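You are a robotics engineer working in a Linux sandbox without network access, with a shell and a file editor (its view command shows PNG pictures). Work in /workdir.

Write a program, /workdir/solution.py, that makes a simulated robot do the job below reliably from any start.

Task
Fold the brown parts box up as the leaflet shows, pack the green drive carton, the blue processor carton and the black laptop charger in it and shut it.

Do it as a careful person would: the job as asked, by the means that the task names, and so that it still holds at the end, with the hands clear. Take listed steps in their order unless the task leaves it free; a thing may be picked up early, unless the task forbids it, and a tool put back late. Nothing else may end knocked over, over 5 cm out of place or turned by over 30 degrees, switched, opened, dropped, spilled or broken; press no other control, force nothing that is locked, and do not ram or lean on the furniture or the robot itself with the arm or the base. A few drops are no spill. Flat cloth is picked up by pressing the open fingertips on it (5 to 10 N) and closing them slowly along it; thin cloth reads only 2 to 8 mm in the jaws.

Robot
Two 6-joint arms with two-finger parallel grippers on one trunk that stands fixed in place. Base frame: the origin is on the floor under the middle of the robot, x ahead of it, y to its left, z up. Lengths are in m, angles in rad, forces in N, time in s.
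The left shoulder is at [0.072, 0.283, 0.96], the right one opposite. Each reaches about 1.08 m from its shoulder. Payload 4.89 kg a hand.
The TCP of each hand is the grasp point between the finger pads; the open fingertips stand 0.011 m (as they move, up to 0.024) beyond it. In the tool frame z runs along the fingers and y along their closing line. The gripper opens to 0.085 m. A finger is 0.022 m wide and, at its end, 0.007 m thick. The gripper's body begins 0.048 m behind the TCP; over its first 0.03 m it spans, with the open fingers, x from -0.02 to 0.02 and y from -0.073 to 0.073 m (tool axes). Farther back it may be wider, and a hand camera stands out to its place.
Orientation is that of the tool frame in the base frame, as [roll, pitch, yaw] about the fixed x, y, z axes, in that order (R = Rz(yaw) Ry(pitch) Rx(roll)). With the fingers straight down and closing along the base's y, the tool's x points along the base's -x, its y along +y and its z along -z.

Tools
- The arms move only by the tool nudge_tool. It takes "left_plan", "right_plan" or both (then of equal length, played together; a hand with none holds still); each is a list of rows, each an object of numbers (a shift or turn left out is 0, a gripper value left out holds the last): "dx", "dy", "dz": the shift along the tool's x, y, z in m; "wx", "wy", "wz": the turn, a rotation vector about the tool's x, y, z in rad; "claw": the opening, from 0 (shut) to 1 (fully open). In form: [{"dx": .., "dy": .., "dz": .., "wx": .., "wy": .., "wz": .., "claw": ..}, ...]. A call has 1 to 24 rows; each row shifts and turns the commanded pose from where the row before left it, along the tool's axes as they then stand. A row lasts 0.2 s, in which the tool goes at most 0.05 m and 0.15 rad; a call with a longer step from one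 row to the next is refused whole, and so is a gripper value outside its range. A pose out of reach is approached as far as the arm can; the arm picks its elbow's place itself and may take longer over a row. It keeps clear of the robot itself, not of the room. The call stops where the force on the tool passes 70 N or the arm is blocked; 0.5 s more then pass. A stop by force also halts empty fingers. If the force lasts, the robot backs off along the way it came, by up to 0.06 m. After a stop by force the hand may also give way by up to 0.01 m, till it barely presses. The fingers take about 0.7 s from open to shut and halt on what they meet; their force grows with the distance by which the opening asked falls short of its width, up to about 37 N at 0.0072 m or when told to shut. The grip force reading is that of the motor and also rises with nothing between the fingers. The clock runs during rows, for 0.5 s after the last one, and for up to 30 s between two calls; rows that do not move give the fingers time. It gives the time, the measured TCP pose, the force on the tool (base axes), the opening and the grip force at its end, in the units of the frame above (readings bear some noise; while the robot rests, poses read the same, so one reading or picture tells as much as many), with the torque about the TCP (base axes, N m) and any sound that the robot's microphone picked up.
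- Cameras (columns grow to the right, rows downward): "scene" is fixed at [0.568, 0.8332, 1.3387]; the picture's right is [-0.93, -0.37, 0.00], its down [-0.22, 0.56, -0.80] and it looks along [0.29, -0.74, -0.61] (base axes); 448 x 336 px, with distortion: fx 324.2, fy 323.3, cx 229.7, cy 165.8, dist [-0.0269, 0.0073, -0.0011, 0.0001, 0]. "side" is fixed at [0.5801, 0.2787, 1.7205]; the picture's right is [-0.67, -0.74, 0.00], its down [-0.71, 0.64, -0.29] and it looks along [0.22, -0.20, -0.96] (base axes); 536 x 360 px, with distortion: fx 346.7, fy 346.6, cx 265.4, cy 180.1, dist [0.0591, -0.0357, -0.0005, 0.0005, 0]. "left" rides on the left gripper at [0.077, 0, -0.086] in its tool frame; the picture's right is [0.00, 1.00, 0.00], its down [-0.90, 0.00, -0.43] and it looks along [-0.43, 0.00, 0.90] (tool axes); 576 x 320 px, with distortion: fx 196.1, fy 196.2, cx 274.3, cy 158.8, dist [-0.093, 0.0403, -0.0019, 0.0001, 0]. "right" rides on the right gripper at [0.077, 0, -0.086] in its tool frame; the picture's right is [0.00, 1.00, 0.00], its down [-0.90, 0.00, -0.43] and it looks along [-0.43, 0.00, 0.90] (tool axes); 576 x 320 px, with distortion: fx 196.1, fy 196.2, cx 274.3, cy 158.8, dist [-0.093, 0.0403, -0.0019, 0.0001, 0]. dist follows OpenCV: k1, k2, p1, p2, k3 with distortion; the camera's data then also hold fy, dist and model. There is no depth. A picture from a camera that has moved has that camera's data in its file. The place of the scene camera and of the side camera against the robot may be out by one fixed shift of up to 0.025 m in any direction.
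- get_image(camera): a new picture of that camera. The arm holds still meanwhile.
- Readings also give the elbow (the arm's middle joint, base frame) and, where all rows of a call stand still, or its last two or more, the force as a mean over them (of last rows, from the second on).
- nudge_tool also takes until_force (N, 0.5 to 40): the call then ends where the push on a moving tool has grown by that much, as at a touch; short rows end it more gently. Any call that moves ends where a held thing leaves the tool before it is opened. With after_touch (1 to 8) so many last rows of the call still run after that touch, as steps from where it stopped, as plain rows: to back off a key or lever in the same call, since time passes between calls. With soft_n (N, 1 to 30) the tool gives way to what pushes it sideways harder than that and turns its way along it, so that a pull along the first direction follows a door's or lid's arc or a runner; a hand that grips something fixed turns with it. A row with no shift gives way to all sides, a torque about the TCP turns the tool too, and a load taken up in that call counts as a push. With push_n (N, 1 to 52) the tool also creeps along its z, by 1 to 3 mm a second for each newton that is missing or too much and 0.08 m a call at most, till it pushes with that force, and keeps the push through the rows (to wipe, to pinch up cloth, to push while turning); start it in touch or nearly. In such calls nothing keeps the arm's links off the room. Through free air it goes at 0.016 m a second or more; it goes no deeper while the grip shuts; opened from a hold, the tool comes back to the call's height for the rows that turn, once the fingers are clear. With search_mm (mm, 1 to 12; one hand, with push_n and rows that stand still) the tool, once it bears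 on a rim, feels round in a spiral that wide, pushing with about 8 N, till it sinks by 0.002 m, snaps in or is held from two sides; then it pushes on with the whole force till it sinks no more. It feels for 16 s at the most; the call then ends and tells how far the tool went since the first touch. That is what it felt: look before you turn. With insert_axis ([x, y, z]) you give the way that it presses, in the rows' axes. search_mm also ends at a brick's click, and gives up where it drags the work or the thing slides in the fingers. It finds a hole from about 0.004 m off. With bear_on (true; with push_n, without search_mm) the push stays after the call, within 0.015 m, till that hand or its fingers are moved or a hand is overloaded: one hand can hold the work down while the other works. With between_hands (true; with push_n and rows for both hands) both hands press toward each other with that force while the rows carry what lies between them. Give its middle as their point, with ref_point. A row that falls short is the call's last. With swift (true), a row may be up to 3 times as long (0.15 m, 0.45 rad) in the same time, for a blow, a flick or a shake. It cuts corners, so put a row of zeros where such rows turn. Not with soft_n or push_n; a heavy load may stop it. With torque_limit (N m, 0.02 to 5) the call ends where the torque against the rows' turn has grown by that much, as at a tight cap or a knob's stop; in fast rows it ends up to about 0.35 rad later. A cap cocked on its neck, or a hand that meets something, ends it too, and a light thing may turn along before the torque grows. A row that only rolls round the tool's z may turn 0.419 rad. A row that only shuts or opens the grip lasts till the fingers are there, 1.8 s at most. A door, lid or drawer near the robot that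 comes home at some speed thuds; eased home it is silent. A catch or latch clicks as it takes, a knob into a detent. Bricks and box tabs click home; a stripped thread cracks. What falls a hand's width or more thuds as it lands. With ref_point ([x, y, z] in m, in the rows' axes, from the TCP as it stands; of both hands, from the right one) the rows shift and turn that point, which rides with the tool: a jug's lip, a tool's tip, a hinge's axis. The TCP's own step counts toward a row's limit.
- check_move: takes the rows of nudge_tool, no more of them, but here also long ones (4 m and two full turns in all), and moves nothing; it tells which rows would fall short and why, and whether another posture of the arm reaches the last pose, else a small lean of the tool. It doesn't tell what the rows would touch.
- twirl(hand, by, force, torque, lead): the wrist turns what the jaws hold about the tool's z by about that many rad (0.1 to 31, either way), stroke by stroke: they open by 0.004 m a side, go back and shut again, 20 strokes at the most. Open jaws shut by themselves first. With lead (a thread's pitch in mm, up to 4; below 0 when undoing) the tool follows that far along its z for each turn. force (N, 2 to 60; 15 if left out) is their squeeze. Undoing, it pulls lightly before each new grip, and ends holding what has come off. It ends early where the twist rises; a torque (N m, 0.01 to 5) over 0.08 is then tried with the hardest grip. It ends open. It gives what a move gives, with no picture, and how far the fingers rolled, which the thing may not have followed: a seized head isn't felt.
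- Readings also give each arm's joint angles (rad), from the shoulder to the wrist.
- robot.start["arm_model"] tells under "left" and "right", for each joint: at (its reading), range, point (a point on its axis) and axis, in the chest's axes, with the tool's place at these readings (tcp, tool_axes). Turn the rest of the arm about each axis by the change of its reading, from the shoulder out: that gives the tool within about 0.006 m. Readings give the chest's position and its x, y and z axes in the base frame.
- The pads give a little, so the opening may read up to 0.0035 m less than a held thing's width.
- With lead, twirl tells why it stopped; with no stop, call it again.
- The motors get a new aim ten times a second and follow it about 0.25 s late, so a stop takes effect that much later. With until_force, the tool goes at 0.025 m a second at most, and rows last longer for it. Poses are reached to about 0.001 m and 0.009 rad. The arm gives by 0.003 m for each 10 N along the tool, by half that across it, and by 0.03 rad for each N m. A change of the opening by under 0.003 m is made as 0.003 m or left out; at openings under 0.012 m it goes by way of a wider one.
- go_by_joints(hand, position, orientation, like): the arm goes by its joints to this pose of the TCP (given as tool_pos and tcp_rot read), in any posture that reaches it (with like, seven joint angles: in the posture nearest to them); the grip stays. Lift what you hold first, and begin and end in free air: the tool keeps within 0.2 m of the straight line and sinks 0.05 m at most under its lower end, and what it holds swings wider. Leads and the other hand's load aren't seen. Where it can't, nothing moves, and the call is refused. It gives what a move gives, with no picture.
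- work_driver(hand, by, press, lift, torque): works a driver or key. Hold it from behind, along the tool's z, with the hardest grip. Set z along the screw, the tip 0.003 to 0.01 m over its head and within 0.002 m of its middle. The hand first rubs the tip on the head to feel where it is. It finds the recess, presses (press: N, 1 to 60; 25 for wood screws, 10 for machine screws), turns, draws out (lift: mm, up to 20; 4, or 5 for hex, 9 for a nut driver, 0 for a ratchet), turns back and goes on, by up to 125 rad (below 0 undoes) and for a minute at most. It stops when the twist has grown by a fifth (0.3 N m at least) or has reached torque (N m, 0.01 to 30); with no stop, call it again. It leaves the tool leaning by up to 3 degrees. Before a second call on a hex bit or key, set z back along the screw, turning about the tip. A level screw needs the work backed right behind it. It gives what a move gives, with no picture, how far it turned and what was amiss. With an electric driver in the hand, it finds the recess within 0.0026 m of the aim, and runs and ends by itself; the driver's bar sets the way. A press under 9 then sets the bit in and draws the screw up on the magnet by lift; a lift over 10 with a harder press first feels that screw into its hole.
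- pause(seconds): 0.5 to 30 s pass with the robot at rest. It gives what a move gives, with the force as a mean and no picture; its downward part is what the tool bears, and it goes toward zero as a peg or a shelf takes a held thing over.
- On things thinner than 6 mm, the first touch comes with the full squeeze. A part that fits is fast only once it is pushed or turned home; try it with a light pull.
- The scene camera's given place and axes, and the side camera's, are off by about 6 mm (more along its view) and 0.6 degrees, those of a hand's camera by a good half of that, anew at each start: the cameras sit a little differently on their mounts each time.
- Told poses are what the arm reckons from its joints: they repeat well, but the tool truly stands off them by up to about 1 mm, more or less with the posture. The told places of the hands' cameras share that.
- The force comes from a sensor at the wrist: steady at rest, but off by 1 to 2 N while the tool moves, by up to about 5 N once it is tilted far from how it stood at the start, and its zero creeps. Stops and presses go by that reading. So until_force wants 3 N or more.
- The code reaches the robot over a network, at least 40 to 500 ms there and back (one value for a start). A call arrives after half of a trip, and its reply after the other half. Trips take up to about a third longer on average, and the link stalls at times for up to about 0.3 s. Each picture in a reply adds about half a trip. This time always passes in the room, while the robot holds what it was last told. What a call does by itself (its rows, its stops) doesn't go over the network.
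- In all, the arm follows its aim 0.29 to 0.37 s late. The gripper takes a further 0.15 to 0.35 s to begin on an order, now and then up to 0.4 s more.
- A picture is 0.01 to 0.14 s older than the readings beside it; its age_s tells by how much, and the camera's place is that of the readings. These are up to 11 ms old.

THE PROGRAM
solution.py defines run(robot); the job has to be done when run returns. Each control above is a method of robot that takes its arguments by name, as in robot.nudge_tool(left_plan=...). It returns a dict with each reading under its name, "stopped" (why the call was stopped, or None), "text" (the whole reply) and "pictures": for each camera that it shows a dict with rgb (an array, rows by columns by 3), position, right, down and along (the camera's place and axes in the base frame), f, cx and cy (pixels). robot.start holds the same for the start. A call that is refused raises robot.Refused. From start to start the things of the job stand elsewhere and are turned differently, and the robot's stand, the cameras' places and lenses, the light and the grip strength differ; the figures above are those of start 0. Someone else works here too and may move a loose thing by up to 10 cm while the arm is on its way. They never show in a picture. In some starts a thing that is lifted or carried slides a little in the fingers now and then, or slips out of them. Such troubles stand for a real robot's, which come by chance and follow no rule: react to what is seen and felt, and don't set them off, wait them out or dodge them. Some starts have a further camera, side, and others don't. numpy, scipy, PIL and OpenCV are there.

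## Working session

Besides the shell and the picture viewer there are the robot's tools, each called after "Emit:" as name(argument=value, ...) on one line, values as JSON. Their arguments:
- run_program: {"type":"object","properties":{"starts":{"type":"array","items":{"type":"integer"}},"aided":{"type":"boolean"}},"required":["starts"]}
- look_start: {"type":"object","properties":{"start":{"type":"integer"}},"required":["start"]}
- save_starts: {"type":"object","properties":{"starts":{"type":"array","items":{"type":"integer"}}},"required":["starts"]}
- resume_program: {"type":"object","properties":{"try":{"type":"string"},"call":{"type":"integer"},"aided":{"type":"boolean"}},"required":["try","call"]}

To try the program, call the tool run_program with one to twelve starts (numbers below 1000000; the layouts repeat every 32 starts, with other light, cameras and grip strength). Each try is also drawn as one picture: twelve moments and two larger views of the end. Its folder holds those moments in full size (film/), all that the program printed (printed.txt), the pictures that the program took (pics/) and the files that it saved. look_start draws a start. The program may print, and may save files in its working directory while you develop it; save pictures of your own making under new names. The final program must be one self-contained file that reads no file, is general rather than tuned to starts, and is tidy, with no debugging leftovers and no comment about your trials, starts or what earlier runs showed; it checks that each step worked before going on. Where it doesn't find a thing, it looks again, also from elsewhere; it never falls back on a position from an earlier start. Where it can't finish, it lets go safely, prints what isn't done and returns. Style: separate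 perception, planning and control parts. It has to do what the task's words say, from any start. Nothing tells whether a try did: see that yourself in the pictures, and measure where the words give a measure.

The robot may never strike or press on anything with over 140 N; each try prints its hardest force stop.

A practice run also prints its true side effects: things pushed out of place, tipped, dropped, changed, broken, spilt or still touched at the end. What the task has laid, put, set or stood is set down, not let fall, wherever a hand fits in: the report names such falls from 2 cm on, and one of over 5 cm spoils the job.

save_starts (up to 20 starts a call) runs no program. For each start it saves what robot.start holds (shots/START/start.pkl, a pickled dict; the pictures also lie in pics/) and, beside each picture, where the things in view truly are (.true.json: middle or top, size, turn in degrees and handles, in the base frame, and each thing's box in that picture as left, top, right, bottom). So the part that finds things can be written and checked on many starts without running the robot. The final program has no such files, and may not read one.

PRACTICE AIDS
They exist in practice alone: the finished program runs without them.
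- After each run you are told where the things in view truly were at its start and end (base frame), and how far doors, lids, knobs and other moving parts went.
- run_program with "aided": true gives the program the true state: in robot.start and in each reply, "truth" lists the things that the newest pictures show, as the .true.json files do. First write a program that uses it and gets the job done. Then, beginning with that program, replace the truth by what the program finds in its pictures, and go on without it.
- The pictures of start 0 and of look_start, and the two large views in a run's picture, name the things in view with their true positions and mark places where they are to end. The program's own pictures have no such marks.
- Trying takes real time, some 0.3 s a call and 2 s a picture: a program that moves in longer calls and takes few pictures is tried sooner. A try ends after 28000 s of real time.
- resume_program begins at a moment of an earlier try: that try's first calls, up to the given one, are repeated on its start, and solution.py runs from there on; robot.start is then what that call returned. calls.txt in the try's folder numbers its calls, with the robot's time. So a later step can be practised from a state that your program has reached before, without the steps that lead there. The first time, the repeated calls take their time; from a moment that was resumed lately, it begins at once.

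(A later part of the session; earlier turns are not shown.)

View /workdir/tmp/a.png

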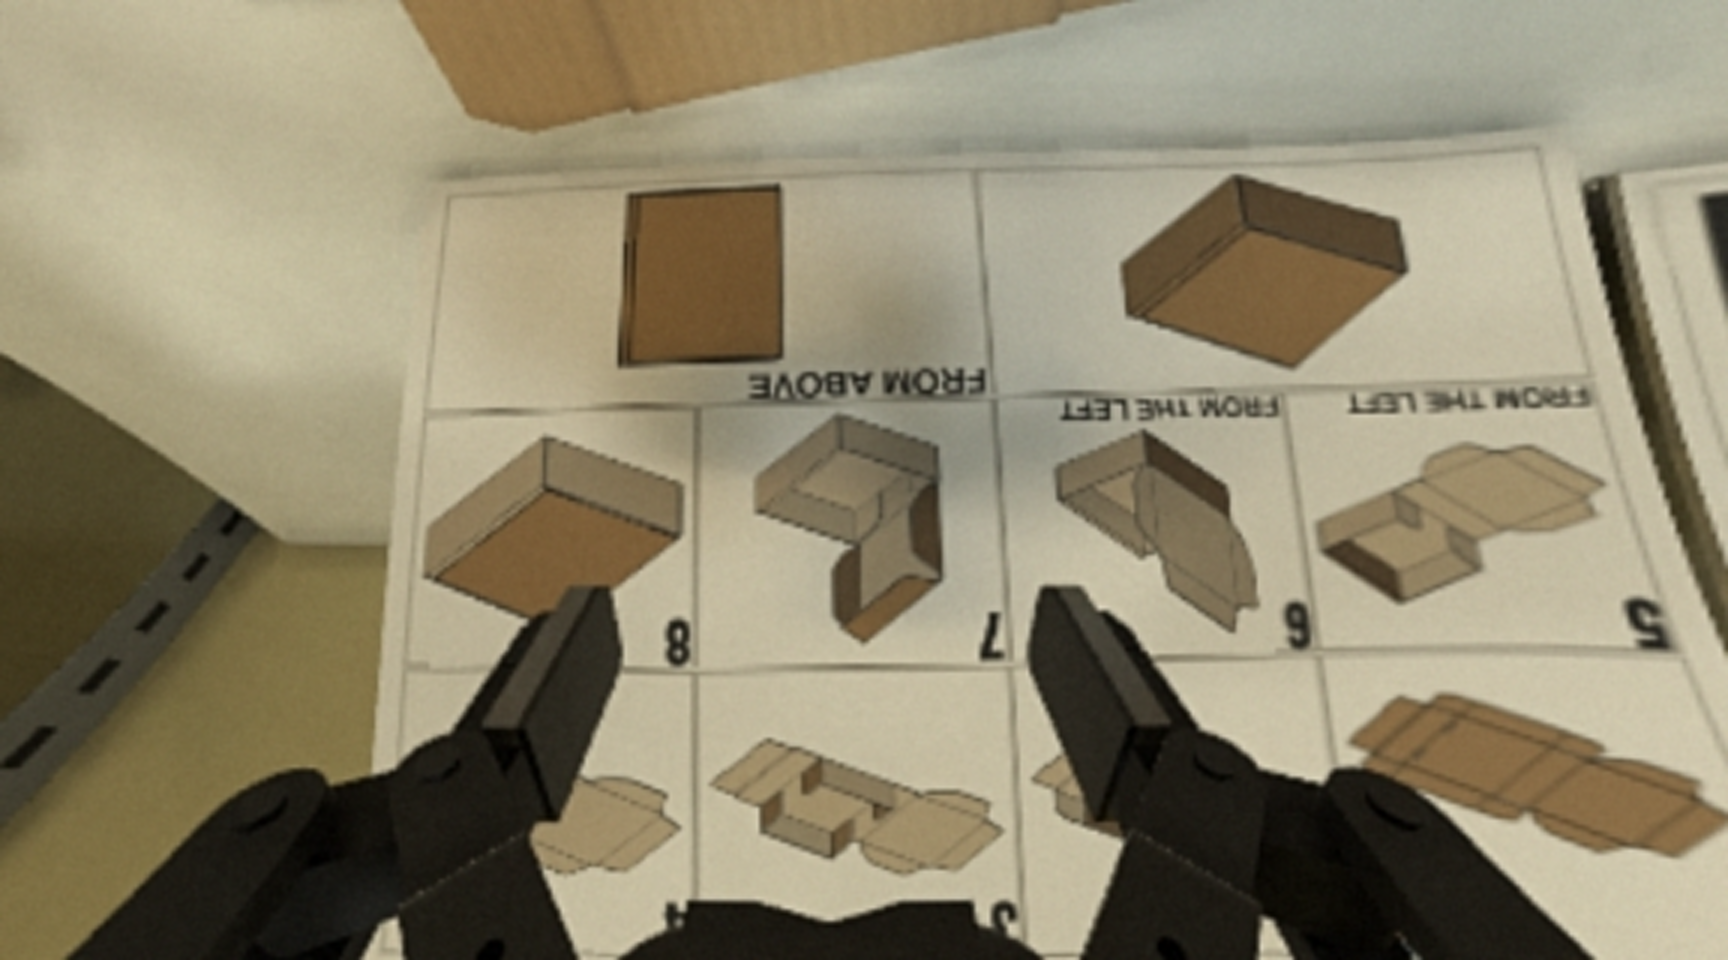

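View /workdir/tmp/b.png

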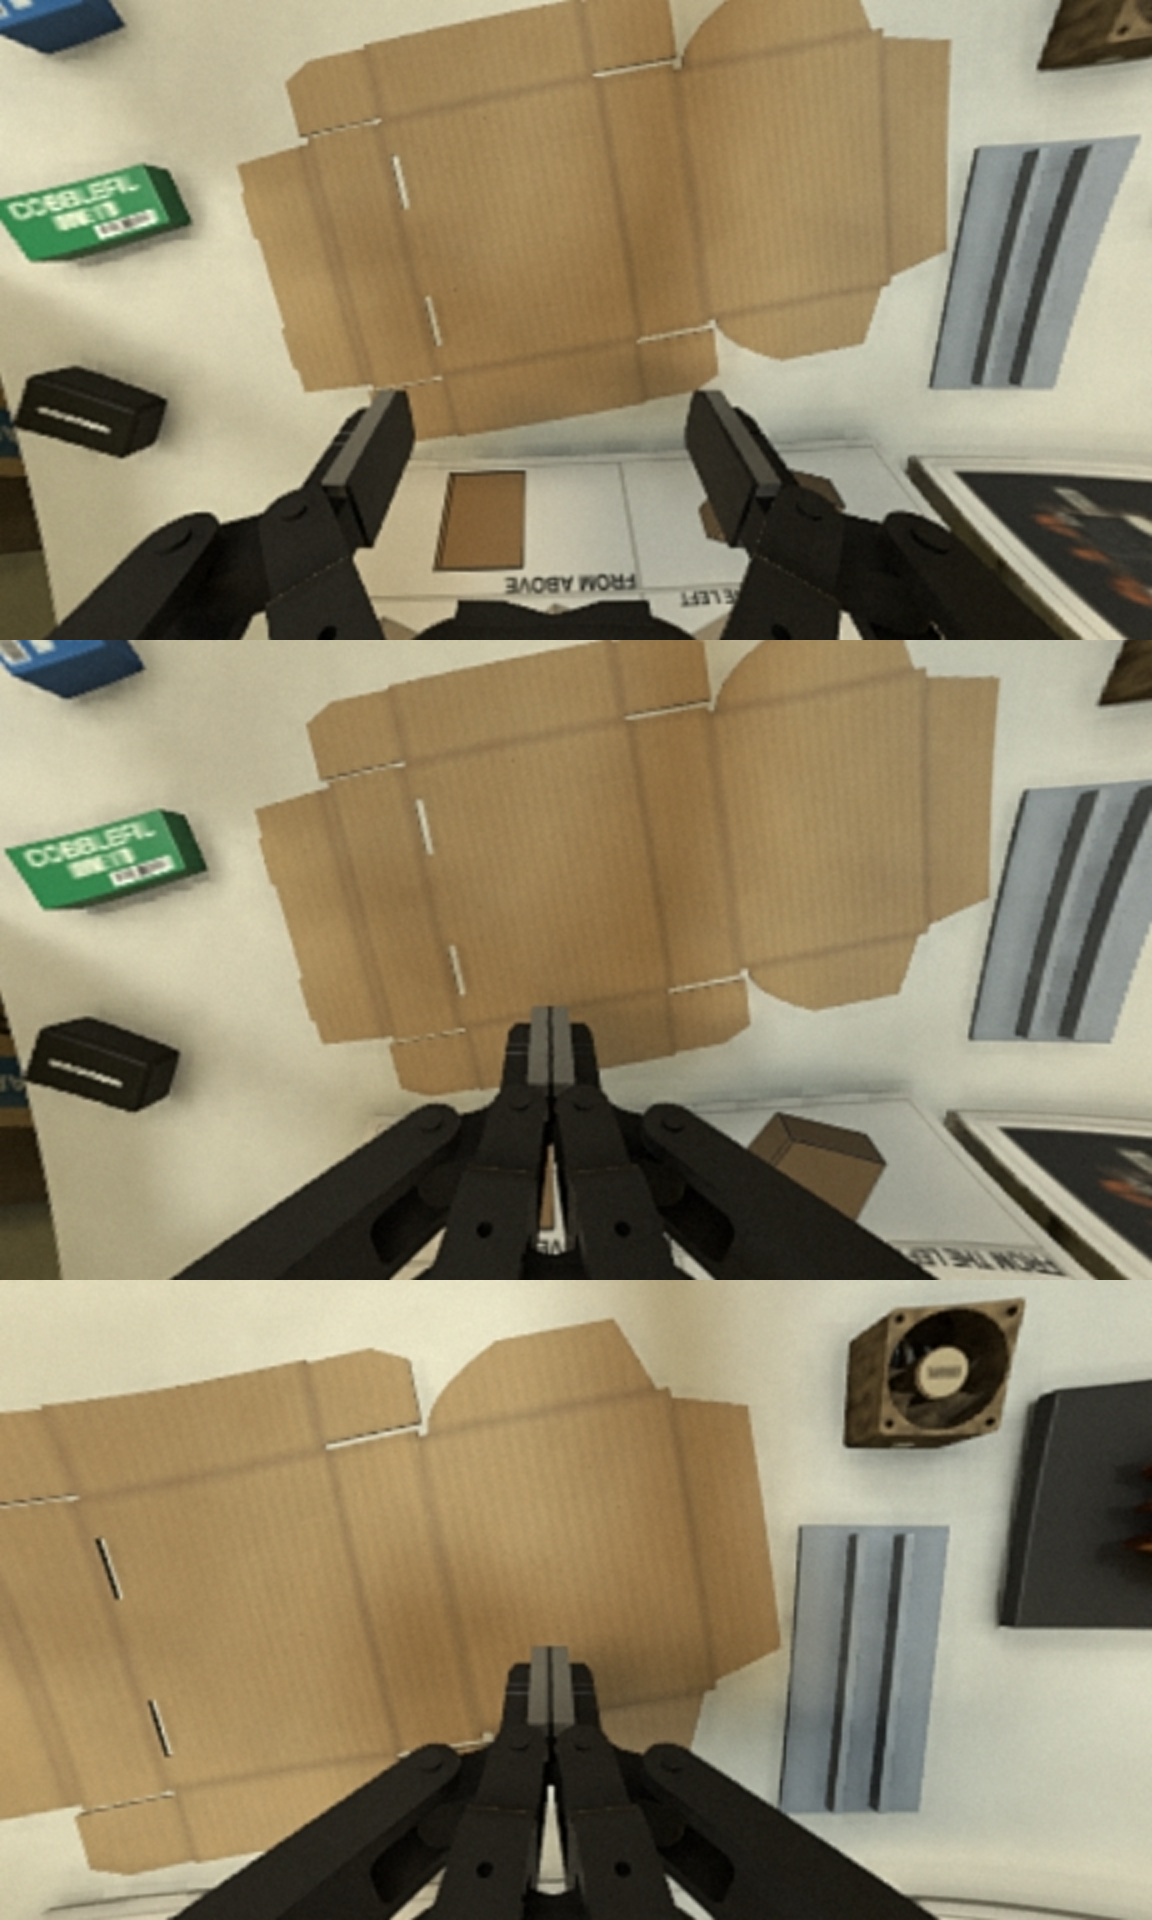

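View /workdir/runs/003_start0/film.png

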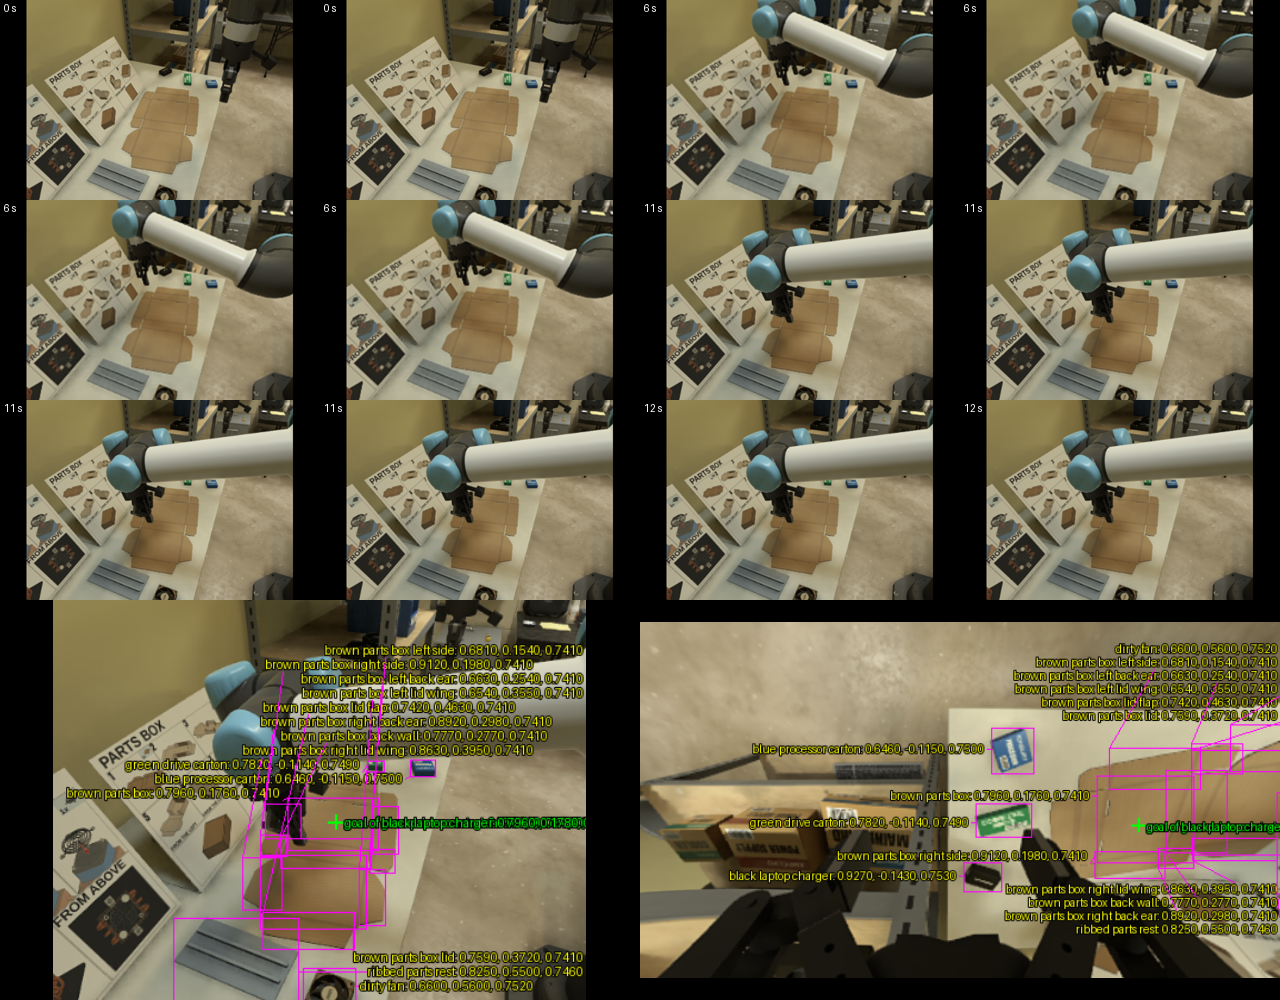

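```bash
cd /workdir; mkdir -p dev; cat > dev/rect.py <<'EOF'
import json,cv2,numpy as np,sys
def load(p):
    c=json.load(open(p+'.json')); c['rgb']=cv2.imread(p+'.png')[:,:,::-1].copy()
    for k in ('position','right','down','along','dist'): c[k]=np.array(c[k],float)
    return c
def project(c,P):
    d=P-c['position']; z=d@c['along']; x=d@c['right']/z; y=d@c['down']/z
    k1,k2,p1,p2,k3=c['dist']; r2=x*x+y*y; f=1+r2*(k1+r2*(k2+r2*k3))
    return np.stack([c['f']*(x*f+2*p1*x*y+p2*(r2+2*x*x))+c['cx'],c['fy']*(y*f+p1*(r2+2*y*y)+2*p2*x*y)+c['cy']],-1)
def rect(c,cx,cy,yaw,z=0.743,xr=(-160,160),yr=(-200,330),s=3):
    X,Y=np.meshgrid(np.arange(xr[0]*s,xr[1]*s)/s/1000,np.arange(yr[0]*s,yr[1]*s)/s/1000,indexing='ij')
    co,si=np.cos(yaw),np.sin(yaw)
    P=np.stack([cx+co*X-si*Y,cy+si*X+co*Y,0*X+z],-1)
    uv=project(c,P).astype(np.float32)
    return cv2.remap(c['rgb'],uv[...,0],uv[...,1],cv2.INTER_CUBIC)
if __name__=='__main__':
    out=[]
    for n in ('009','011'):
        im=rect(load('runs/003_start0/pics/%s_left'%n),.796,.176,np.radians(10.7))[:,:,::-1].copy()
        for x in range(-160,160,20): cv2.line(im,(0,(x+160)*3),(12,(x+160)*3),(0,0,255)); cv2.putText(im,str(x),(14,(x+160)*3+4),0,.4,(0,0,255))
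        for y in range(-200,330,20): cv2.line(im,((y+200)*3,0),((y+200)*3,12),(0,0,255)); cv2.putText(im,str(y),((y+200)*3-12,24),0,.4,(0,0,255))
        out.append(im)
    cv2.imwrite('tmp/a.png',np.vstack(out))
EOF
python3 dev/rect.py
```

```text
(no output)
```

View /workdir/tmp/a.png

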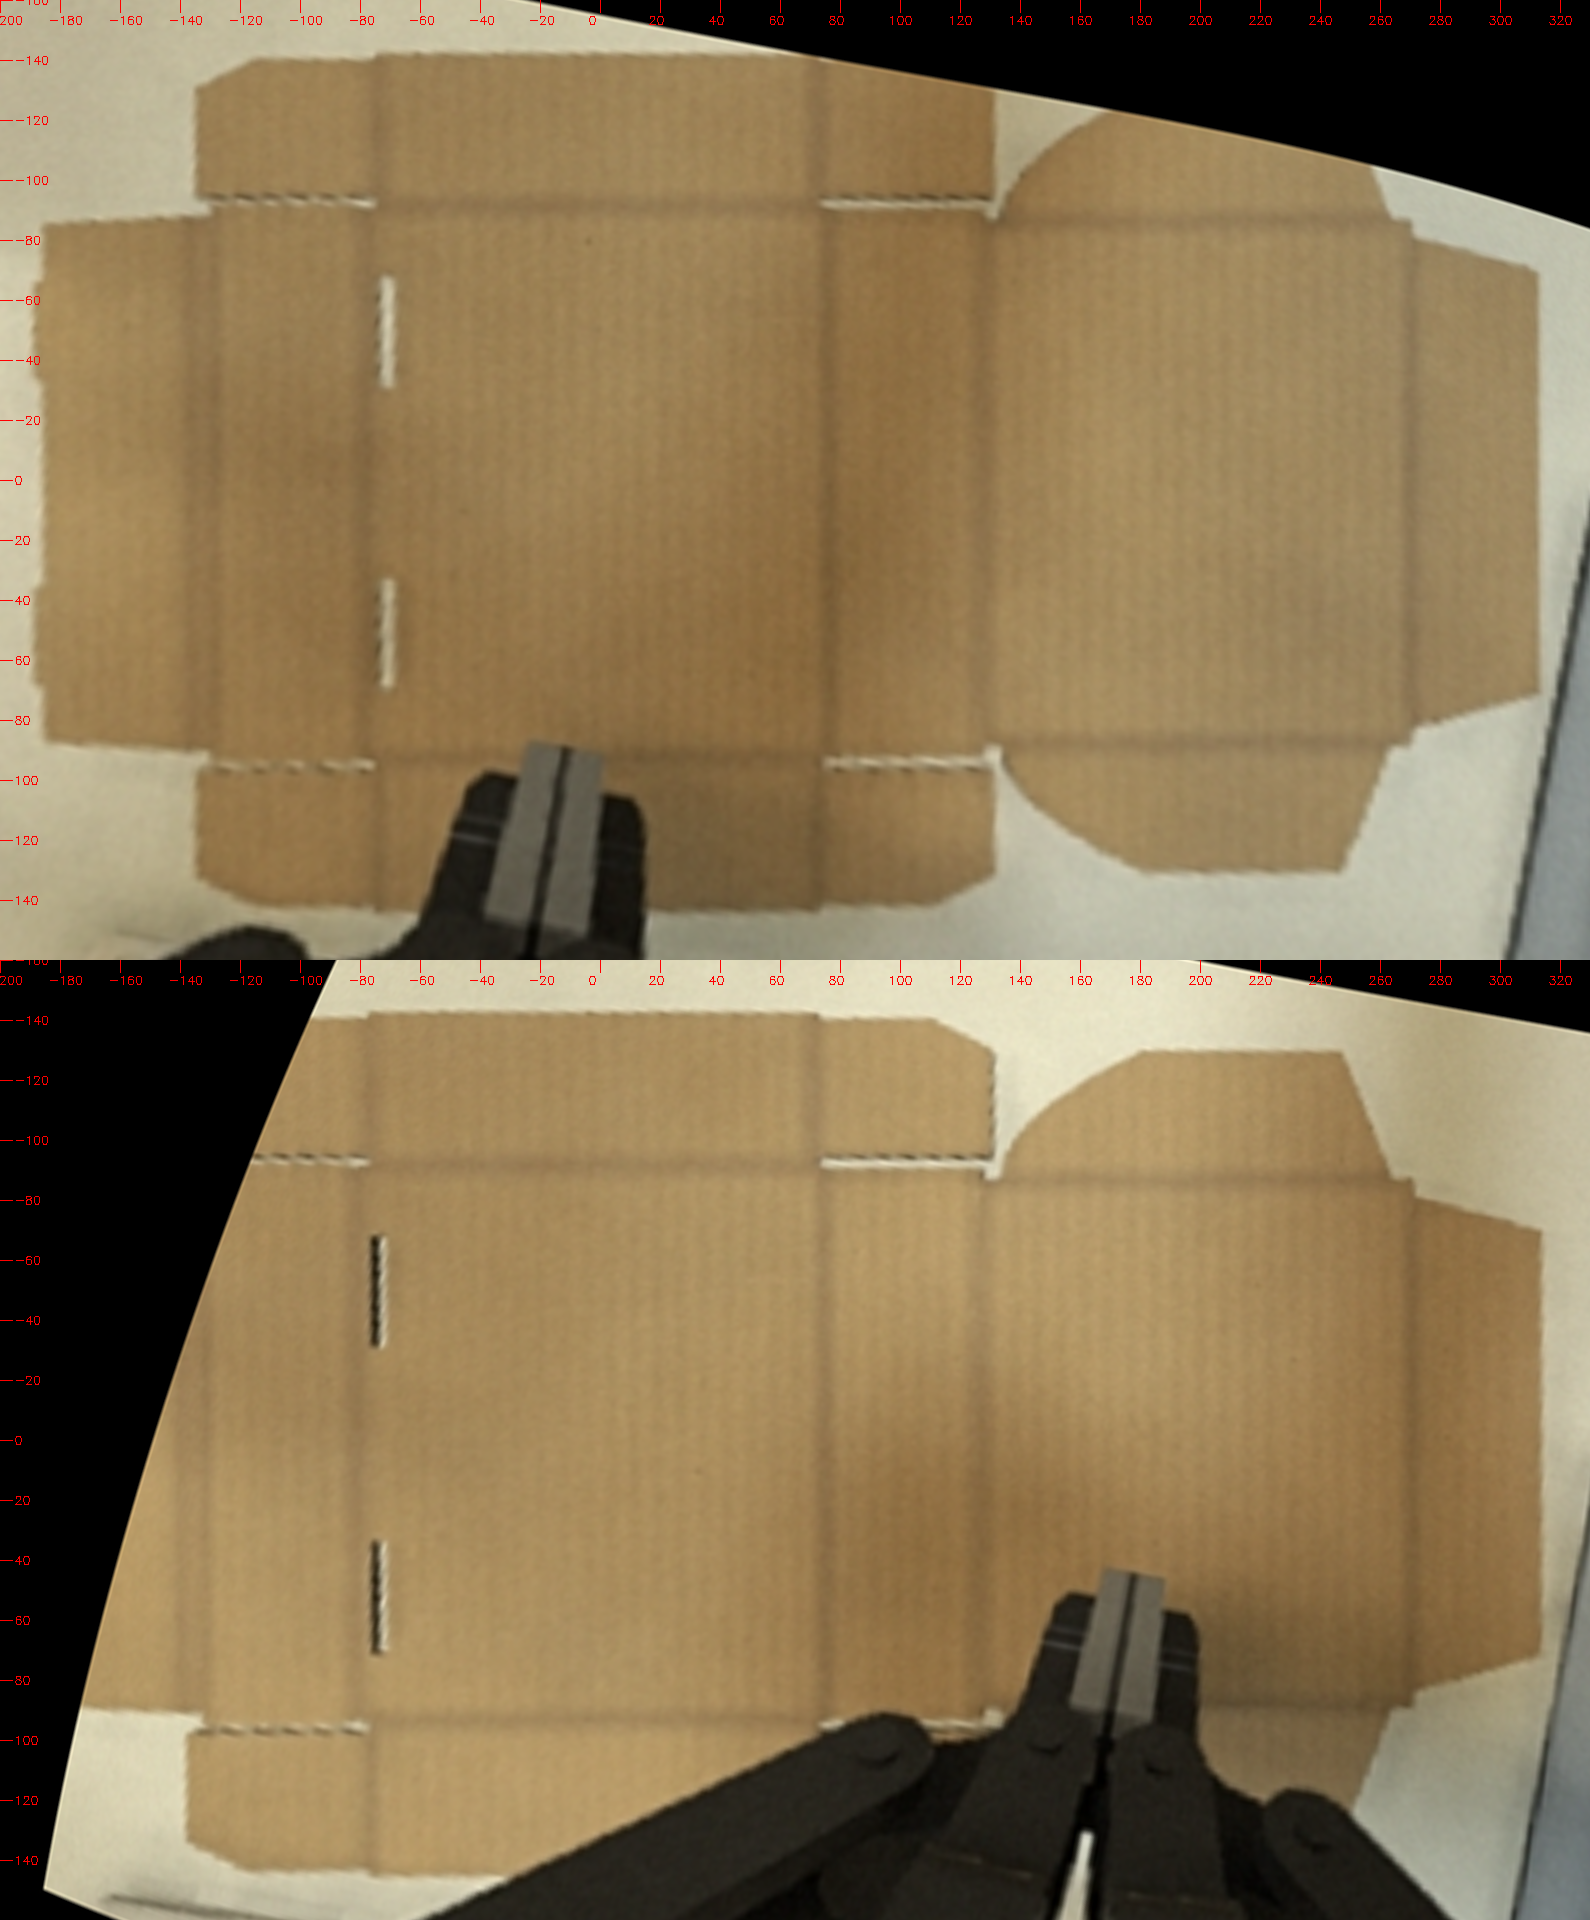

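```bash
cd /workdir; cat > dev/xlib.py <<'EOF'
import time, numpy as np
from scipy.spatial.transform import Rotation as Rot
np.set_printoptions(precision=1,suppress=True,linewidth=200)
TIP=0.024
def rv(v): return Rot.from_rotvec(v).as_matrix()
def Rz(d): return rv([0,0,np.radians(d)])
def Ry(d): return rv([0,np.radians(d),0])
def Rx(d): return rv([np.radians(d),0,0])
DOWN=np.diag([-1.,1,-1])
def ori(yaw=0,tilt=0,az=0):
    """fingers down, turned by yaw; then the hand's back leans by tilt toward azimuth az"""
    return Rz(az)@Ry(tilt)@Rz(-az)@Rz(yaw)@DOWN
class X:
    def __init__(s,robot):
        s.robot=robot; s.r=robot.start; s.T={}; s.upd(s.r)
        s.cmd={h:s.meas(h) for h in ('left','right')}
        s.c=np.zeros(3); s.B=np.eye(3)
    def upd(s,r):
        for t in r.get('truth',[]): s.T[t['name'].replace('brown parts box ','')]=t
        s.now=[t for t in r.get('truth',[])]
    def setbox(s):
        b=s.T['brown parts box']; s.c=np.array(b['centre'][:2]+[0.74]); s.B=Rz(b['yaw'])
    def meas(s,h):
        return np.array(s.r[h+'_tool_pos']), Rot.from_euler('xyz',s.r[h+'_tcp_rot']).as_matrix()
    def W(s,p,R,tip=TIP):
        R=s.B@R
        return s.c+s.B@(np.array(p,float)/1000)-R[:,2]*tip, R
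    def tip(s,h,tip=TIP):
        p,R=s.meas(h); return s.B.T@(p+R[:,2]*tip-s.c)*1000
    def F(s,h): return s.B.T@np.array(s.r[h+'_contact_force'])
    def ang(s):
        return ' '.join('%s=%.0f'%(''.join(w[0] for w in t['name'].split()[3:])+t['name'][-1],t['now']) for t in s.now if 'now' in t and t['name'].startswith('brown'))
    def log(s,tag=''):
        b=s.T.get('brown parts box',{})
        extra={k:v for k,v in s.r.items() if not k.startswith(('left_','right_','chest','left joints','right joints')) and k not in('text','truth','pictures','clock') and v}
        print('%-8s t%.0f L'%(tag,s.r['clock']),s.tip('left'),s.F('left'),'g%.1f'%(s.r['left_finger_gap']*1e3),'R',s.tip('right'),s.F('right'),'g%.1f'%(s.r['right_finger_gap']*1e3),'|',s.ang(),'|',b.get('centre'),b.get('yaw'),b.get('tilt'),extra or '')
    def pic(s,cam):
        r=s.robot.get_image(camera=cam); s.upd(r); return r['pictures'][cam]
    def go(s,left=None,right=None,step=0.04,turn=0.14,tag='',wait=0,meas=False,**kw):
        """each hand: list of (tip mm, R, claw)"""
        P={h:w for h,w in (('left',left),('right',right)) if w is not None}
        P={h:([w] if isinstance(w,tuple) else w) for h,w in P.items()}
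        n=max(len(w) for w in P.values())
        cur={h:(s.meas(h) if meas else s.cmd[h]) for h in P}; plans={h:[] for h in P}; poses={h:[] for h in P}
        for i in range(n):
            tg={h:w[min(i,len(w)-1)] for h,w in P.items()}
            goal={h:s.W(t[0],t[1],t[3] if len(t)>3 else TIP) for h,t in tg.items()}
            w={h:Rot.from_matrix(cur[h][1].T@goal[h][1]).as_rotvec() for h in P}
            m=int(max([1]+[np.ceil(np.linalg.norm(goal[h][0]-cur[h][0])/step) for h in P]+[np.ceil(np.linalg.norm(w[h])/turn) for h in P]))
            for h in P:
                p,R=cur[h]; dp=(goal[h][0]-p)/m
                for j in range(m):
                    d=R.T@dp; row=dict(zip(('dx','dy','dz','wx','wy','wz'),map(float,list(d)+list(w[h]/m))))
                    if len(tg[h])>2 and tg[h][2] is not None: row['claw']=float(tg[h][2])
                    plans[h].append(row); R=R@rv(w[h]/m); p=p+dp; poses[h].append((p,R))
                cur[h]=goal[h]
        for h in P:
            plans[h]+=[dict(dx=0.0)]*wait; poses[h]+=[cur[h]]*wait
        N=len(plans[h])
        for i in range(0,N,24):
            s.r=s.robot.nudge_tool(**{h+'_plan':plans[h][i:i+24] for h in P},**kw); s.upd(s.r)
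            for h in P: s.cmd[h]=poses[h][min(i+23,N-1)]
            if s.r['stopped']:
                for h in P: s.cmd[h]=s.meas(h)
                break
        s.log(tag)
        return s.r
EOF
cat > dev/e.py <<'EOF'
def run(robot):
    x=X(robot); x.setbox(); x.log()
    RR=ori(0,25,-90); RL=ori(0,0,0)
    x.go(left=([-152,30,60],RL,0),right=([-20,-40,60],RR,0))
    x.go(right=([-20,-40,14],RR,0))
    x.go(right=([-20,-40,-5],RR,0),until_force=10,tag='touchR')
    x.go(right=(x.tip('right'),RR,0),tag='zero',meas=True)
    x.go(right=(x.tip('right'),RR,0),tag='zero',meas=True)
    x.go(left=([-160,30,10],RL,0))
    x.go(left=([-160,30,-5],RL,0),until_force=4,tag='touchL')
    z=x.tip('left')[2]
    x.go(left=([-160,30,z+1.2],RL,0))
    x.go(left=([-145,30,z+1.2],RL,0),until_force=3,tag='edge')
    x.pic('left')
    x0=x.tip('left')[0]
    for a in (5,10,20,30):
        x.go(left=([x0+51*(1-np.cos(np.radians(a))),30,z+1.2+51*np.sin(np.radians(a))],RL,0),tag='arc%d'%a)
    x.pic('left')
    for xx in (-140,-130,-120,-110,-104,-130,-160):
        x.go(left=([xx,30,z+25],RL,0),tag='push')
    x.pic('left'); x.pic('scene')
    x.r=robot.pause(seconds=5); x.upd(x.r); x.log('pause')
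EOF
cat dev/xlib.py dev/e.py > solution.py
```

```text
(no output)
```

Emit:
run_program(starts=[0], aided=true)

```text
start 0: the program ran to its end; ended at 29 s after 25 calls; force stops 0; side effects: parts box is still touched; picture: runs/004_start0/film.png
truly, at the start (base frame, m): brown parts box middle [0.796, 0.176, 0.741], turned 11.0 degrees; green drive carton middle [0.782, -0.114, 0.749], turned 107.0 degrees; brown parts box inside top [0.796, 0.178, 0.743], turned 11.0 degrees; blue processor carton middle [0.646, -0.115, 0.75], turned 23.0 degrees; black laptop charger middle [0.927, -0.143, 0.753], turned -114.0 degrees; brown parts box left lid wing middle [0.654, 0.355, 0.741], turned to 0.0 degrees (shut 90.0, open 0.0); brown parts box left back ear middle [0.663, 0.254, 0.741], turned to 0.0 degrees (shut 90.0, open 0.0); large fan rotor middle [0.91, -0.38, 0.961], turned to 0.0 degrees (shut 0.0, open 360.0); large case fan middle [0.91, -0.38, 0.96], turned -90.0 degrees; brown parts box lid middle [0.759, 0.372, 0.741], turned to 0.0 degrees (shut 90.0, open 0.0); brown parts box left side middle [0.681, 0.154, 0.741], turned to 0.0 degrees (shut 90.0, open 0.0); brown parts box back wall middle [0.777, 0.277, 0.741], turned to -0.0 degrees (shut 90.0, open 0.0); brown parts box lid flap middle [0.742, 0.463, 0.741], turned to 0.0 degrees (shut 90.0, open 0.0); dirty fan middle [0.66, 0.56, 0.752], turned -90.0 degrees; brown parts box left front ear middle [0.701, 0.053, 0.741], turned to -0.0 degrees (shut 90.0, open 0.0); small fan rotor middle [0.91, -0.52, 0.961], turned to 0.0 degrees (shut 0.0, open 360.0)
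truly, at the end (base frame, m): brown parts box middle [0.804, 0.178, 0.742], turned 11.0 degrees; green drive carton middle [0.782, -0.114, 0.749], turned 107.0 degrees; brown parts box inside top [0.804, 0.179, 0.743], turned 11.0 degrees; blue processor carton middle [0.646, -0.115, 0.75], turned 23.0 degrees; black laptop charger middle [0.927, -0.143, 0.753], turned -114.0 degrees; brown parts box front wall middle [0.823, 0.077, 0.742], turned to 0.0 degrees (shut 90.0, open 0.0); brown parts box left side middle [0.689, 0.156, 0.742], turned to 0.0 degrees (shut 90.0, open 0.0); brown parts box wall top middle [0.828, 0.049, 0.742], turned to 0.0 degrees (shut 90.0, open 0.0); brown parts box left back ear middle [0.67, 0.256, 0.742], turned to 0.0 degrees (shut 90.0, open 0.0); brown parts box left front ear middle [0.708, 0.055, 0.742], turned to 0.0 degrees (shut 90.0, open 0.0); brown parts box inner wall middle [0.833, 0.021, 0.742], turned to -0.0 degrees (shut 90.0, open 0.0); brown parts box right side middle [0.919, 0.199, 0.742], turned to 0.0 degrees (shut 90.0, open 0.0); brown parts box right front ear middle [0.938, 0.098, 0.742], turned to 0.0 degrees (shut 90.0, open 0.0); brown parts box back wall middle [0.785, 0.278, 0.741], turned to -0.0 degrees (shut 90.0, open 0.0); brown parts box left lid wing middle [0.662, 0.357, 0.742], turned to 0.0 degrees (shut 90.0, open 0.0); brown parts box right back ear middle [0.9, 0.299, 0.742], turned to 0.0 degrees (shut 90.0, open 0.0)
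truly, parts that move: brown parts box left lid wing turns from 90 (shut) to 0 (open) degrees: 0 at the start, 0 to 0 on the way, 0 at the end; brown parts box left back ear turns from 90 (shut) to 0 (open) degrees: 0 at the start, 0 to 0 on the way, 0 at the end; large fan rotor turns from 0 (shut) to 360 (open) degrees: 0 at the start, 0 to 0 on the way, 0 at the end; brown parts box lid turns from 90 (shut) to 0 (open) degrees: 0 at the start, 0 to 0 on the way, -0 at the end; brown parts box left side turns from 90 (shut) to 0 (open) degrees: 0 at the start, 0 to 0 on the way, 0 at the end; brown parts box back wall turns from 90 (shut) to 0 (open) degrees: -0 at the start, -0 to -0 on the way, -0 at the end; brown parts box lid flap turns from 90 (shut) to 0 (open) degrees: 0 at the start, 0 to 0 on the way, 0 at the end; brown parts box left front ear turns from 90 (shut) to 0 (open) degrees: -0 at the start, -0 to -0 on the way, 0 at the end
   29.9    4.8] [ 0.3  0.4 -0.3] g0.0 R [-20.8 -40.    4.5] [-1.7 -0.5 -1.2] g0.0 | lse=0 fwl=0 lber=0 wtp=0 lfer=0 iwl=-0 rse=0 rfer=0 bwl=-0 llwg=0 rber=0 | [0.804, 0.177, 0.742] 11.0 0 
arc10    t15 L [-144.3   30.4    8.8] [ 0.2 -0.  -0.3] g0.0 R [-20.7 -40.    4.5] [-1.6 -0.4 -0.8] g0.0 | lse=0 fwl=0 lber=0 wtp=0 lfer=0 iwl=-0 rse=0 rfer=0 bwl=-0 llwg=0 rber=0 | [0.804, 0.177, 0.742] 11.0 0 
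arc20    t16 L [-141.9   29.9   17.8] [ 0.4  0.2 -0.5] g0.0 R [-20.7 -39.9   4.5] [-1.7 -0.4 -1.4] g0.0 | lse=0 fwl=0 wtp=0 lber=0 lfer=0 iwl=-0 rse=0 rfer=0 bwl=-0 llwg=0 rber=0 | [0.804, 0.177, 0.742] 11.0 0 
arc30    t17 L [-138.7   29.6   26.3] [ 0.5  0.4 -0.6] g0.0 R [-20.8 -39.9   4.5] [-1.3 -0.6 -1.2] g0.0 | fwl=0 lse=0 wtp=0 lber=0 lfer=0 iwl=-0 rse=0 rfer=0 bwl=-0 llwg=0 rber=0 | [0.804, 0.177, 0.742] 11.0 0 
push     t18 L [-139.8   30.    24.2] [ 0.5  0.2 -0.1] g0.0 R [-20.8 -39.9   4.5] [-1.4 -0.3 -1. ] g0.0 | lse=0 fwl=0 wtp=0 lber=0 lfer=0 iwl=-0 rse=0 rfer=0 bwl=-0 llwg=0 rber=0 | [0.804, 0.177, 0.742] 11.0 0 
push     t19 L [-130.1   29.7   24.2] [0.2 0.2 0. ] g0.0 R [-20.7 -39.9   4.5] [-1.3 -0.2 -0.8] g0.0 | lse=0 fwl=0 wtp=0 lber=0 lfer=0 iwl=-0 rse=0 rfer=0 bwl=-0 llwg=0 rber=0 | [0.804, 0.177, 0.741] 11.0 0 
push     t20 L [-120.1   29.6   24.7] [ 0.3  0.1 -0.2] g0.0 R [-20.8 -39.9   4.5] [-1.6 -0.5 -0.8] g0.0 | lse=0 fwl=0 lber=0 wtp=0 lfer=0 iwl=-0 rse=0 bwl=-0 rfer=0 llwg=0 rber=0 | [0.804, 0.177, 0.741] 11.0 0 
push     t21 L [-110.    29.4   24.2] [ 0.   0.1 -0.1] g0.0 R [-20.8 -39.9   4.5] [-1.6 -0.4 -1. ] g0.0 | lse=0 fwl=0 lber=0 wtp=0 lfer=0 iwl=-0 bwl=-0 rse=0 rfer=0 llwg=0 rber=0 | [0.804, 0.177, 0.742] 11.0 0 
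push     t22 L [-103.6   29.8   24.4] [0.4 0.2 0. ] g0.0 R [-20.8 -39.9   4.5] [-1.9 -0.2 -0.7] g0.0 | lse=0 fwl=0 lber=0 wtp=0 lfer=0 iwl=-0 bwl=-0 rse=0 rfer=0 llwg=0 ld=-0 | [0.804, 0.177, 0.741] 11.0 0 
push     t23 L [-129.8   30.3   24.2] [ 0.1  0.2 -0.3] g0.0 R [-20.7 -40.    4.6] [-1.7 -0.6 -1.2] g0.0 | lse=0 fwl=0 wtp=0 lber=0 lfer=0 iwl=-0 rse=0 rfer=0 bwl=-0 llwg=0 rber=0 | [0.804, 0.178, 0.742] 11.0 0 
push     t24 L [-159.8   29.9   24.8] [0.1 0.3 0. ] g0.0 R [-20.8 -40.    4.6] [-1.6 -0.8 -1.2] g0.0 | fwl=0 lse=0 wtp=0 lber=0 lfer=0 iwl=-0 rse=0 rfer=0 bwl=-0 llwg=0 rber=0 | [0.804, 0.178, 0.742] 11.0 0 
pause    t29 L [-159.8   29.8   24.7] [ 0.   0.2 -0.2] g0.0 R [-20.8 -39.9   4.5] [-1.4 -1.1 -1.1] g0.0 | fwl=0 lse=0 wtp=0 lber=0 lfer=0 iwl=-0 rse=0 rfer=0 bwl=-0 llwg=0 rber=0 | [0.804, 0.178, 0.742] 11.0 0
```

```bash
cd /workdir; head -12 runs/004_start0/printed.txt | sed 's/|.*|/|/' | cut -c1-330
```

```text
         t0 L [-195.8  195.5  255.9] [0. 0. 0.] g85.3 R [-233.  -363.1  256.7] [ 0.   0.  -0.1] g85.3 | [0.796, 0.176, 0.741] 11.0 0 {'arm_model': {'left': {'at': [-0.08884, 0.05742, 0.00017, 1.83085, 1.88722, 1.5708, -0.08849], 'range': [[-2.96706, 2.96706], [-1.65806, 1.95477], [0.0, 0.0], [0.03491, 2.86234], [-1.15192, 4.7647
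         t3 L [-151.6   30.1   60.1] [0.7 0.1 0. ] g0.0 R [-20.4 -39.5  59.8] [-1.3  0.1 -1.7] g0.0 | [0.796, 0.176, 0.741] 11.0 0 
         t4 L [-151.9   30.1   60.2] [ 0.2 -0.  -0.3] g0.0 R [-20.3 -39.7  14.4] [-1.4 -0.8 -1.3] g0.0 | [0.796, 0.176, 0.741] 11.0 0 
touchR   t6 L [-151.8   30.1   60.2] [-0.1  0.   0. ] g0.0 R [-20.7 -39.9   4.3] [-1.3 -0.5  0.7] g0.0 | [0.797, 0.176, 0.741] 11.0 0 {'stopped': "stopped in row 1 (right hand): the force on the tool changed by as much as was asked; the commanded pose now lies on the row's line, as far along as the tool got", 'stopped in row 1 (
zero     t7 L [-151.9   30.1   60.2] [0.1 0.3 0.1] g0.0 R [-20.7 -39.9   4.3] [-1.3  0.2  0.9] g0.0 | [0.797, 0.176, 0.741] 11.0 0 
zero     t8 L [-151.9   30.1   60.2] [ 0.3  0.  -0.2] g0.0 R [-20.7 -39.9   4.3] [-1.4 -0.1  1. ] g0.0 | [0.797, 0.176, 0.741] 11.0 0 
         t9 L [-160.    30.2   10.8] [0.1 0.2 0.1] g0.0 R [-20.7 -39.9   4.3] [-1.6  0.5  1.4] g0.0 | [0.797, 0.176, 0.741] 11.0 0 
touchL   t10 L [-160.1   30.2   -0.5] [0.7 0.7 0.4] g0.0 R [-20.9 -40.    4.4] [-1.5 -0.3 -0.7] g0.0 | [0.796, 0.176, 0.742] 11.0 0 {'stopped': "stopped in row 1 (left hand): the force on the tool changed by as much as was asked; the commanded pose now lies on the row's line, as far along as the tool got", 'stopped in row 1 (lef
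         t11 L [-160.3   30.1    0.6] [0.3 0.4 0.3] g0.0 R [-20.8 -40.    4.5] [-2.1 -0.7 -0.8] g0.0 | [0.796, 0.176, 0.742] 11.0 0 
edge     t13 L [-145.2   30.1    0.7] [-0.3  0.1  0. ] g0.0 R [-20.7 -40.    4.5] [-1.  -0.3 -1.1] g0.0 | [0.804, 0.177, 0.742] 11.0 0 
arc5     t14 L [-145.4   29.9    4.8] [ 0.3  0.4 -0.3] g0.0 R [-20.8 -40.    4.5] [-1.7 -0.5 -1.2] g0.0 | [0.804, 0.177, 0.742] 11.0 0 
arc10    t15 L [-144.3   30.4    8.8] [ 0.2 -0.  -0.3] g0.0 R [-20.7 -40.    4.5] [-1.6 -0.4 -0.8] g0.0 | [0.804, 0.177, 0.742] 11.0 0 
```

```bash
cd /workdir; python3 - <<'EOF'
s=open('dev/xlib.py').read()
a=s.index("    def ang(s):"); b=s.index("    def pic(s")
s=s[:a]+'''    def ang(s):
        A={'left side':'Ls','right side':'Rs','left front ear':'Lfe','right front ear':'Rfe','left back ear':'Lbe','right back ear':'Rbe','front wall':'fw','wall top':'wt','inner wall':'iw','back wall':'bw','lid':'lid','lid flap':'flap','left lid wing':'Lw','right lid wing':'Rw'}
        cur={t['name'].replace('brown parts box ',''):t for t in s.now}
        return ' '.join('%s=%.0f'%(v,cur[k]['now']) for k,v in A.items() if k in cur and abs(cur[k]['now'])>0.6)
    def log(s,tag=''):
        b=s.T.get('brown parts box')
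        extra=[l[:110] for l in s.r['text'].split('\\n') if not l.startswith(('left_','right_','chest','left joints','right joints','clock'))]
        f=lambda v:'['+' '.join('%.1f'%a for a in v)+']'
        bb='' if b is None else 'box%s y%.0f t%.0f'%(f(s.B.T@(np.array(b['centre'])-s.c)*1000),b['yaw'],b['tilt'])
        with open('log.txt','a') as o:
            print('%-7s #%d L'%(tag,s.n)+f(s.tip('left'))+f(s.F('left')),'g%.0f'%(s.r['left_finger_gap']*1e3),'R'+f(s.tip('right'))+f(s.F('right')),'g%.0f'%(s.r['right_finger_gap']*1e3),'|',s.ang(),'|',bb,' '.join(extra),file=o)
'''+s[b:]
s=s.replace("s.robot=robot; s.r=robot.start;","s.robot=robot; s.n=-1; s.r=robot.start;").replace("    def upd(s,r):\n","    def upd(s,r):\n        s.n+=1\n")
open('dev/xlib.py','w').write(s)
EOF
cat > dev/e.py <<'EOF'
def run(robot):
    x=X(robot); x.setbox(); x.log()
    RR=ori(0,25,-90); RL=ori(0,0,0)
    x.go(left=([-160,30,60],RL,0),right=([-20,-40,60],RR,0))
    x.go(right=([-20,-40,12],RR,0),left=([-160,30,8],RL,0))
    x.go(right=([-20,-40,-5],RR,0),until_force=5,tag='touchR')
    p=x.tip('right')
    for d in (2,4,5): x.go(right=(p-[0,0,d],RR,0),tag='press')
    x.go(left=([-160,30,-5],RL,0),until_force=4,tag='touchL')
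    z=x.tip('left')[2]
    x.go(left=([-160,30,z+1.0],RL,0))
    x.go(left=([-145,30,z+1.0],RL,0),until_force=3,tag='edge')
    x.pic('left')
    x0=x.tip('left')[0]+1
    for a in (0,5,10,20,30):
        x.go(left=([x0+51*(1-np.cos(np.radians(a))),30,z+1.0+51*np.sin(np.radians(a))],RL,0),tag='arc%d'%a)
    x.pic('left')
    for xx in (-140,-130,-120,-110,-104,-130,-160):
        x.go(left=([xx,30,z+22],RL,0),tag='push')
    x.pic('left'); x.pic('scene')
    x.r=robot.pause(seconds=5); x.upd(x.r); x.log('pause')
EOF
cat dev/xlib.py dev/e.py > solution.py
```

```text
(no output)
```

Emit:
run_program(starts=[0], aided=true)

```text
start 0: the program ran to its end; ended at 30 s after 26 calls; force stops 0; side effects: parts box is still touched; picture: runs/005_start0/film.png
truly, at the start (base frame, m): brown parts box middle [0.796, 0.176, 0.741], turned 11.0 degrees; green drive carton middle [0.782, -0.114, 0.749], turned 107.0 degrees; brown parts box inside top [0.796, 0.178, 0.743], turned 11.0 degrees; blue processor carton middle [0.646, -0.115, 0.75], turned 23.0 degrees; black laptop charger middle [0.927, -0.143, 0.753], turned -114.0 degrees; brown parts box left lid wing middle [0.654, 0.355, 0.741], turned to 0.0 degrees (shut 90.0, open 0.0); brown parts box left back ear middle [0.663, 0.254, 0.741], turned to 0.0 degrees (shut 90.0, open 0.0); large fan rotor middle [0.91, -0.38, 0.961], turned to 0.0 degrees (shut 0.0, open 360.0); large case fan middle [0.91, -0.38, 0.96], turned -90.0 degrees; brown parts box lid middle [0.759, 0.372, 0.741], turned to 0.0 degrees (shut 90.0, open 0.0); brown parts box left side middle [0.681, 0.154, 0.741], turned to 0.0 degrees (shut 90.0, open 0.0); brown parts box back wall middle [0.777, 0.277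, 0.741], turned to -0.0 degrees (shut 90.0, open 0.0); brown parts box lid flap middle [0.742, 0.463, 0.741], turned to 0.0 degrees (shut 90.0, open 0.0); dirty fan middle [0.66, 0.56, 0.752], turned -90.0 degrees; brown parts box left front ear middle [0.701, 0.053, 0.741], turned to -0.0 degrees (shut 90.0, open 0.0); small fan rotor middle [0.91, -0.52, 0.961], turned to 0.0 degrees (shut 0.0, open 360.0)
truly, at the end (base frame, m): brown parts box middle [0.805, 0.177, 0.741], turned 10.0 degrees; green drive carton middle [0.782, -0.114, 0.749], turned 107.0 degrees; brown parts box inside top [0.805, 0.178, 0.743], turned 10.0 degrees; blue processor carton middle [0.646, -0.115, 0.75], turned 23.0 degrees; black laptop charger middle [0.927, -0.143, 0.753], turned -114.0 degrees; brown parts box front wall middle [0.823, 0.076, 0.742], turned to 0.0 degrees (shut 90.0, open 0.0); brown parts box left side middle [0.69, 0.157, 0.742], turned to 1.3 degrees (shut 90.0, open 0.0); brown parts box wall top middle [0.827, 0.047, 0.742], turned to 0.0 degrees (shut 90.0, open 0.0); brown parts box left back ear middle [0.673, 0.257, 0.742], turned to 0.0 degrees (shut 90.0, open 0.0); brown parts box left front ear middle [0.707, 0.056, 0.742], turned to 0.0 degrees (shut 90.0, open 0.0); brown parts box inner wall middle [0.832, 0.019, 0.742], turned to -0.0 degrees (shut 90.0, open 0.0); brown parts box right side middle [0.921, 0.196, 0.742], turned to 0.0 degrees (shut 90.0, open 0.0); brown parts box back wall middle [0.788, 0.277, 0.741], turned to -0.0 degrees (shut 90.0, open 0.0); brown parts box right front ear middle [0.938, 0.095, 0.742], turned to 0.0 degrees (shut 90.0, open 0.0); brown parts box left lid wing middle [0.666, 0.358, 0.742], turned to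 0.0 degrees (shut 90.0, open 0.0); brown parts box right back ear middle [0.904, 0.297, 0.742], turned to 0.0 degrees (shut 90.0, open 0.0)
truly, parts that move: brown parts box left lid wing turns from 90 (shut) to 0 (open) degrees: 0 at the start, 0 to 0 on the way, 0 at the end; brown parts box left back ear turns from 90 (shut) to 0 (open) degrees: 0 at the start, 0 to 0 on the way, 0 at the end; large fan rotor turns from 0 (shut) to 360 (open) degrees: 0 at the start, 0 to 0 on the way, 0 at the end; brown parts box lid turns from 90 (shut) to 0 (open) degrees: 0 at the start, 0 to 0 on the way, 0 at the end; brown parts box left side turns from 90 (shut) to 0 (open) degrees: 0 at the start, 0 to 1.3 on the way, 1.3 at the end; brown parts box back wall turns from 90 (shut) to 0 (open) degrees: -0 at the start, -0 to -0 on the way, -0 at the end; brown parts box lid flap turns from 90 (shut) to 0 (open) degrees: 0 at the start, 0 to 0 on the way, 0 at the end; brown parts box left front ear turns from 90 (shut) to 0 (open) degrees: -0 at the start, -0 to -0 on the way, 0 at the end
```

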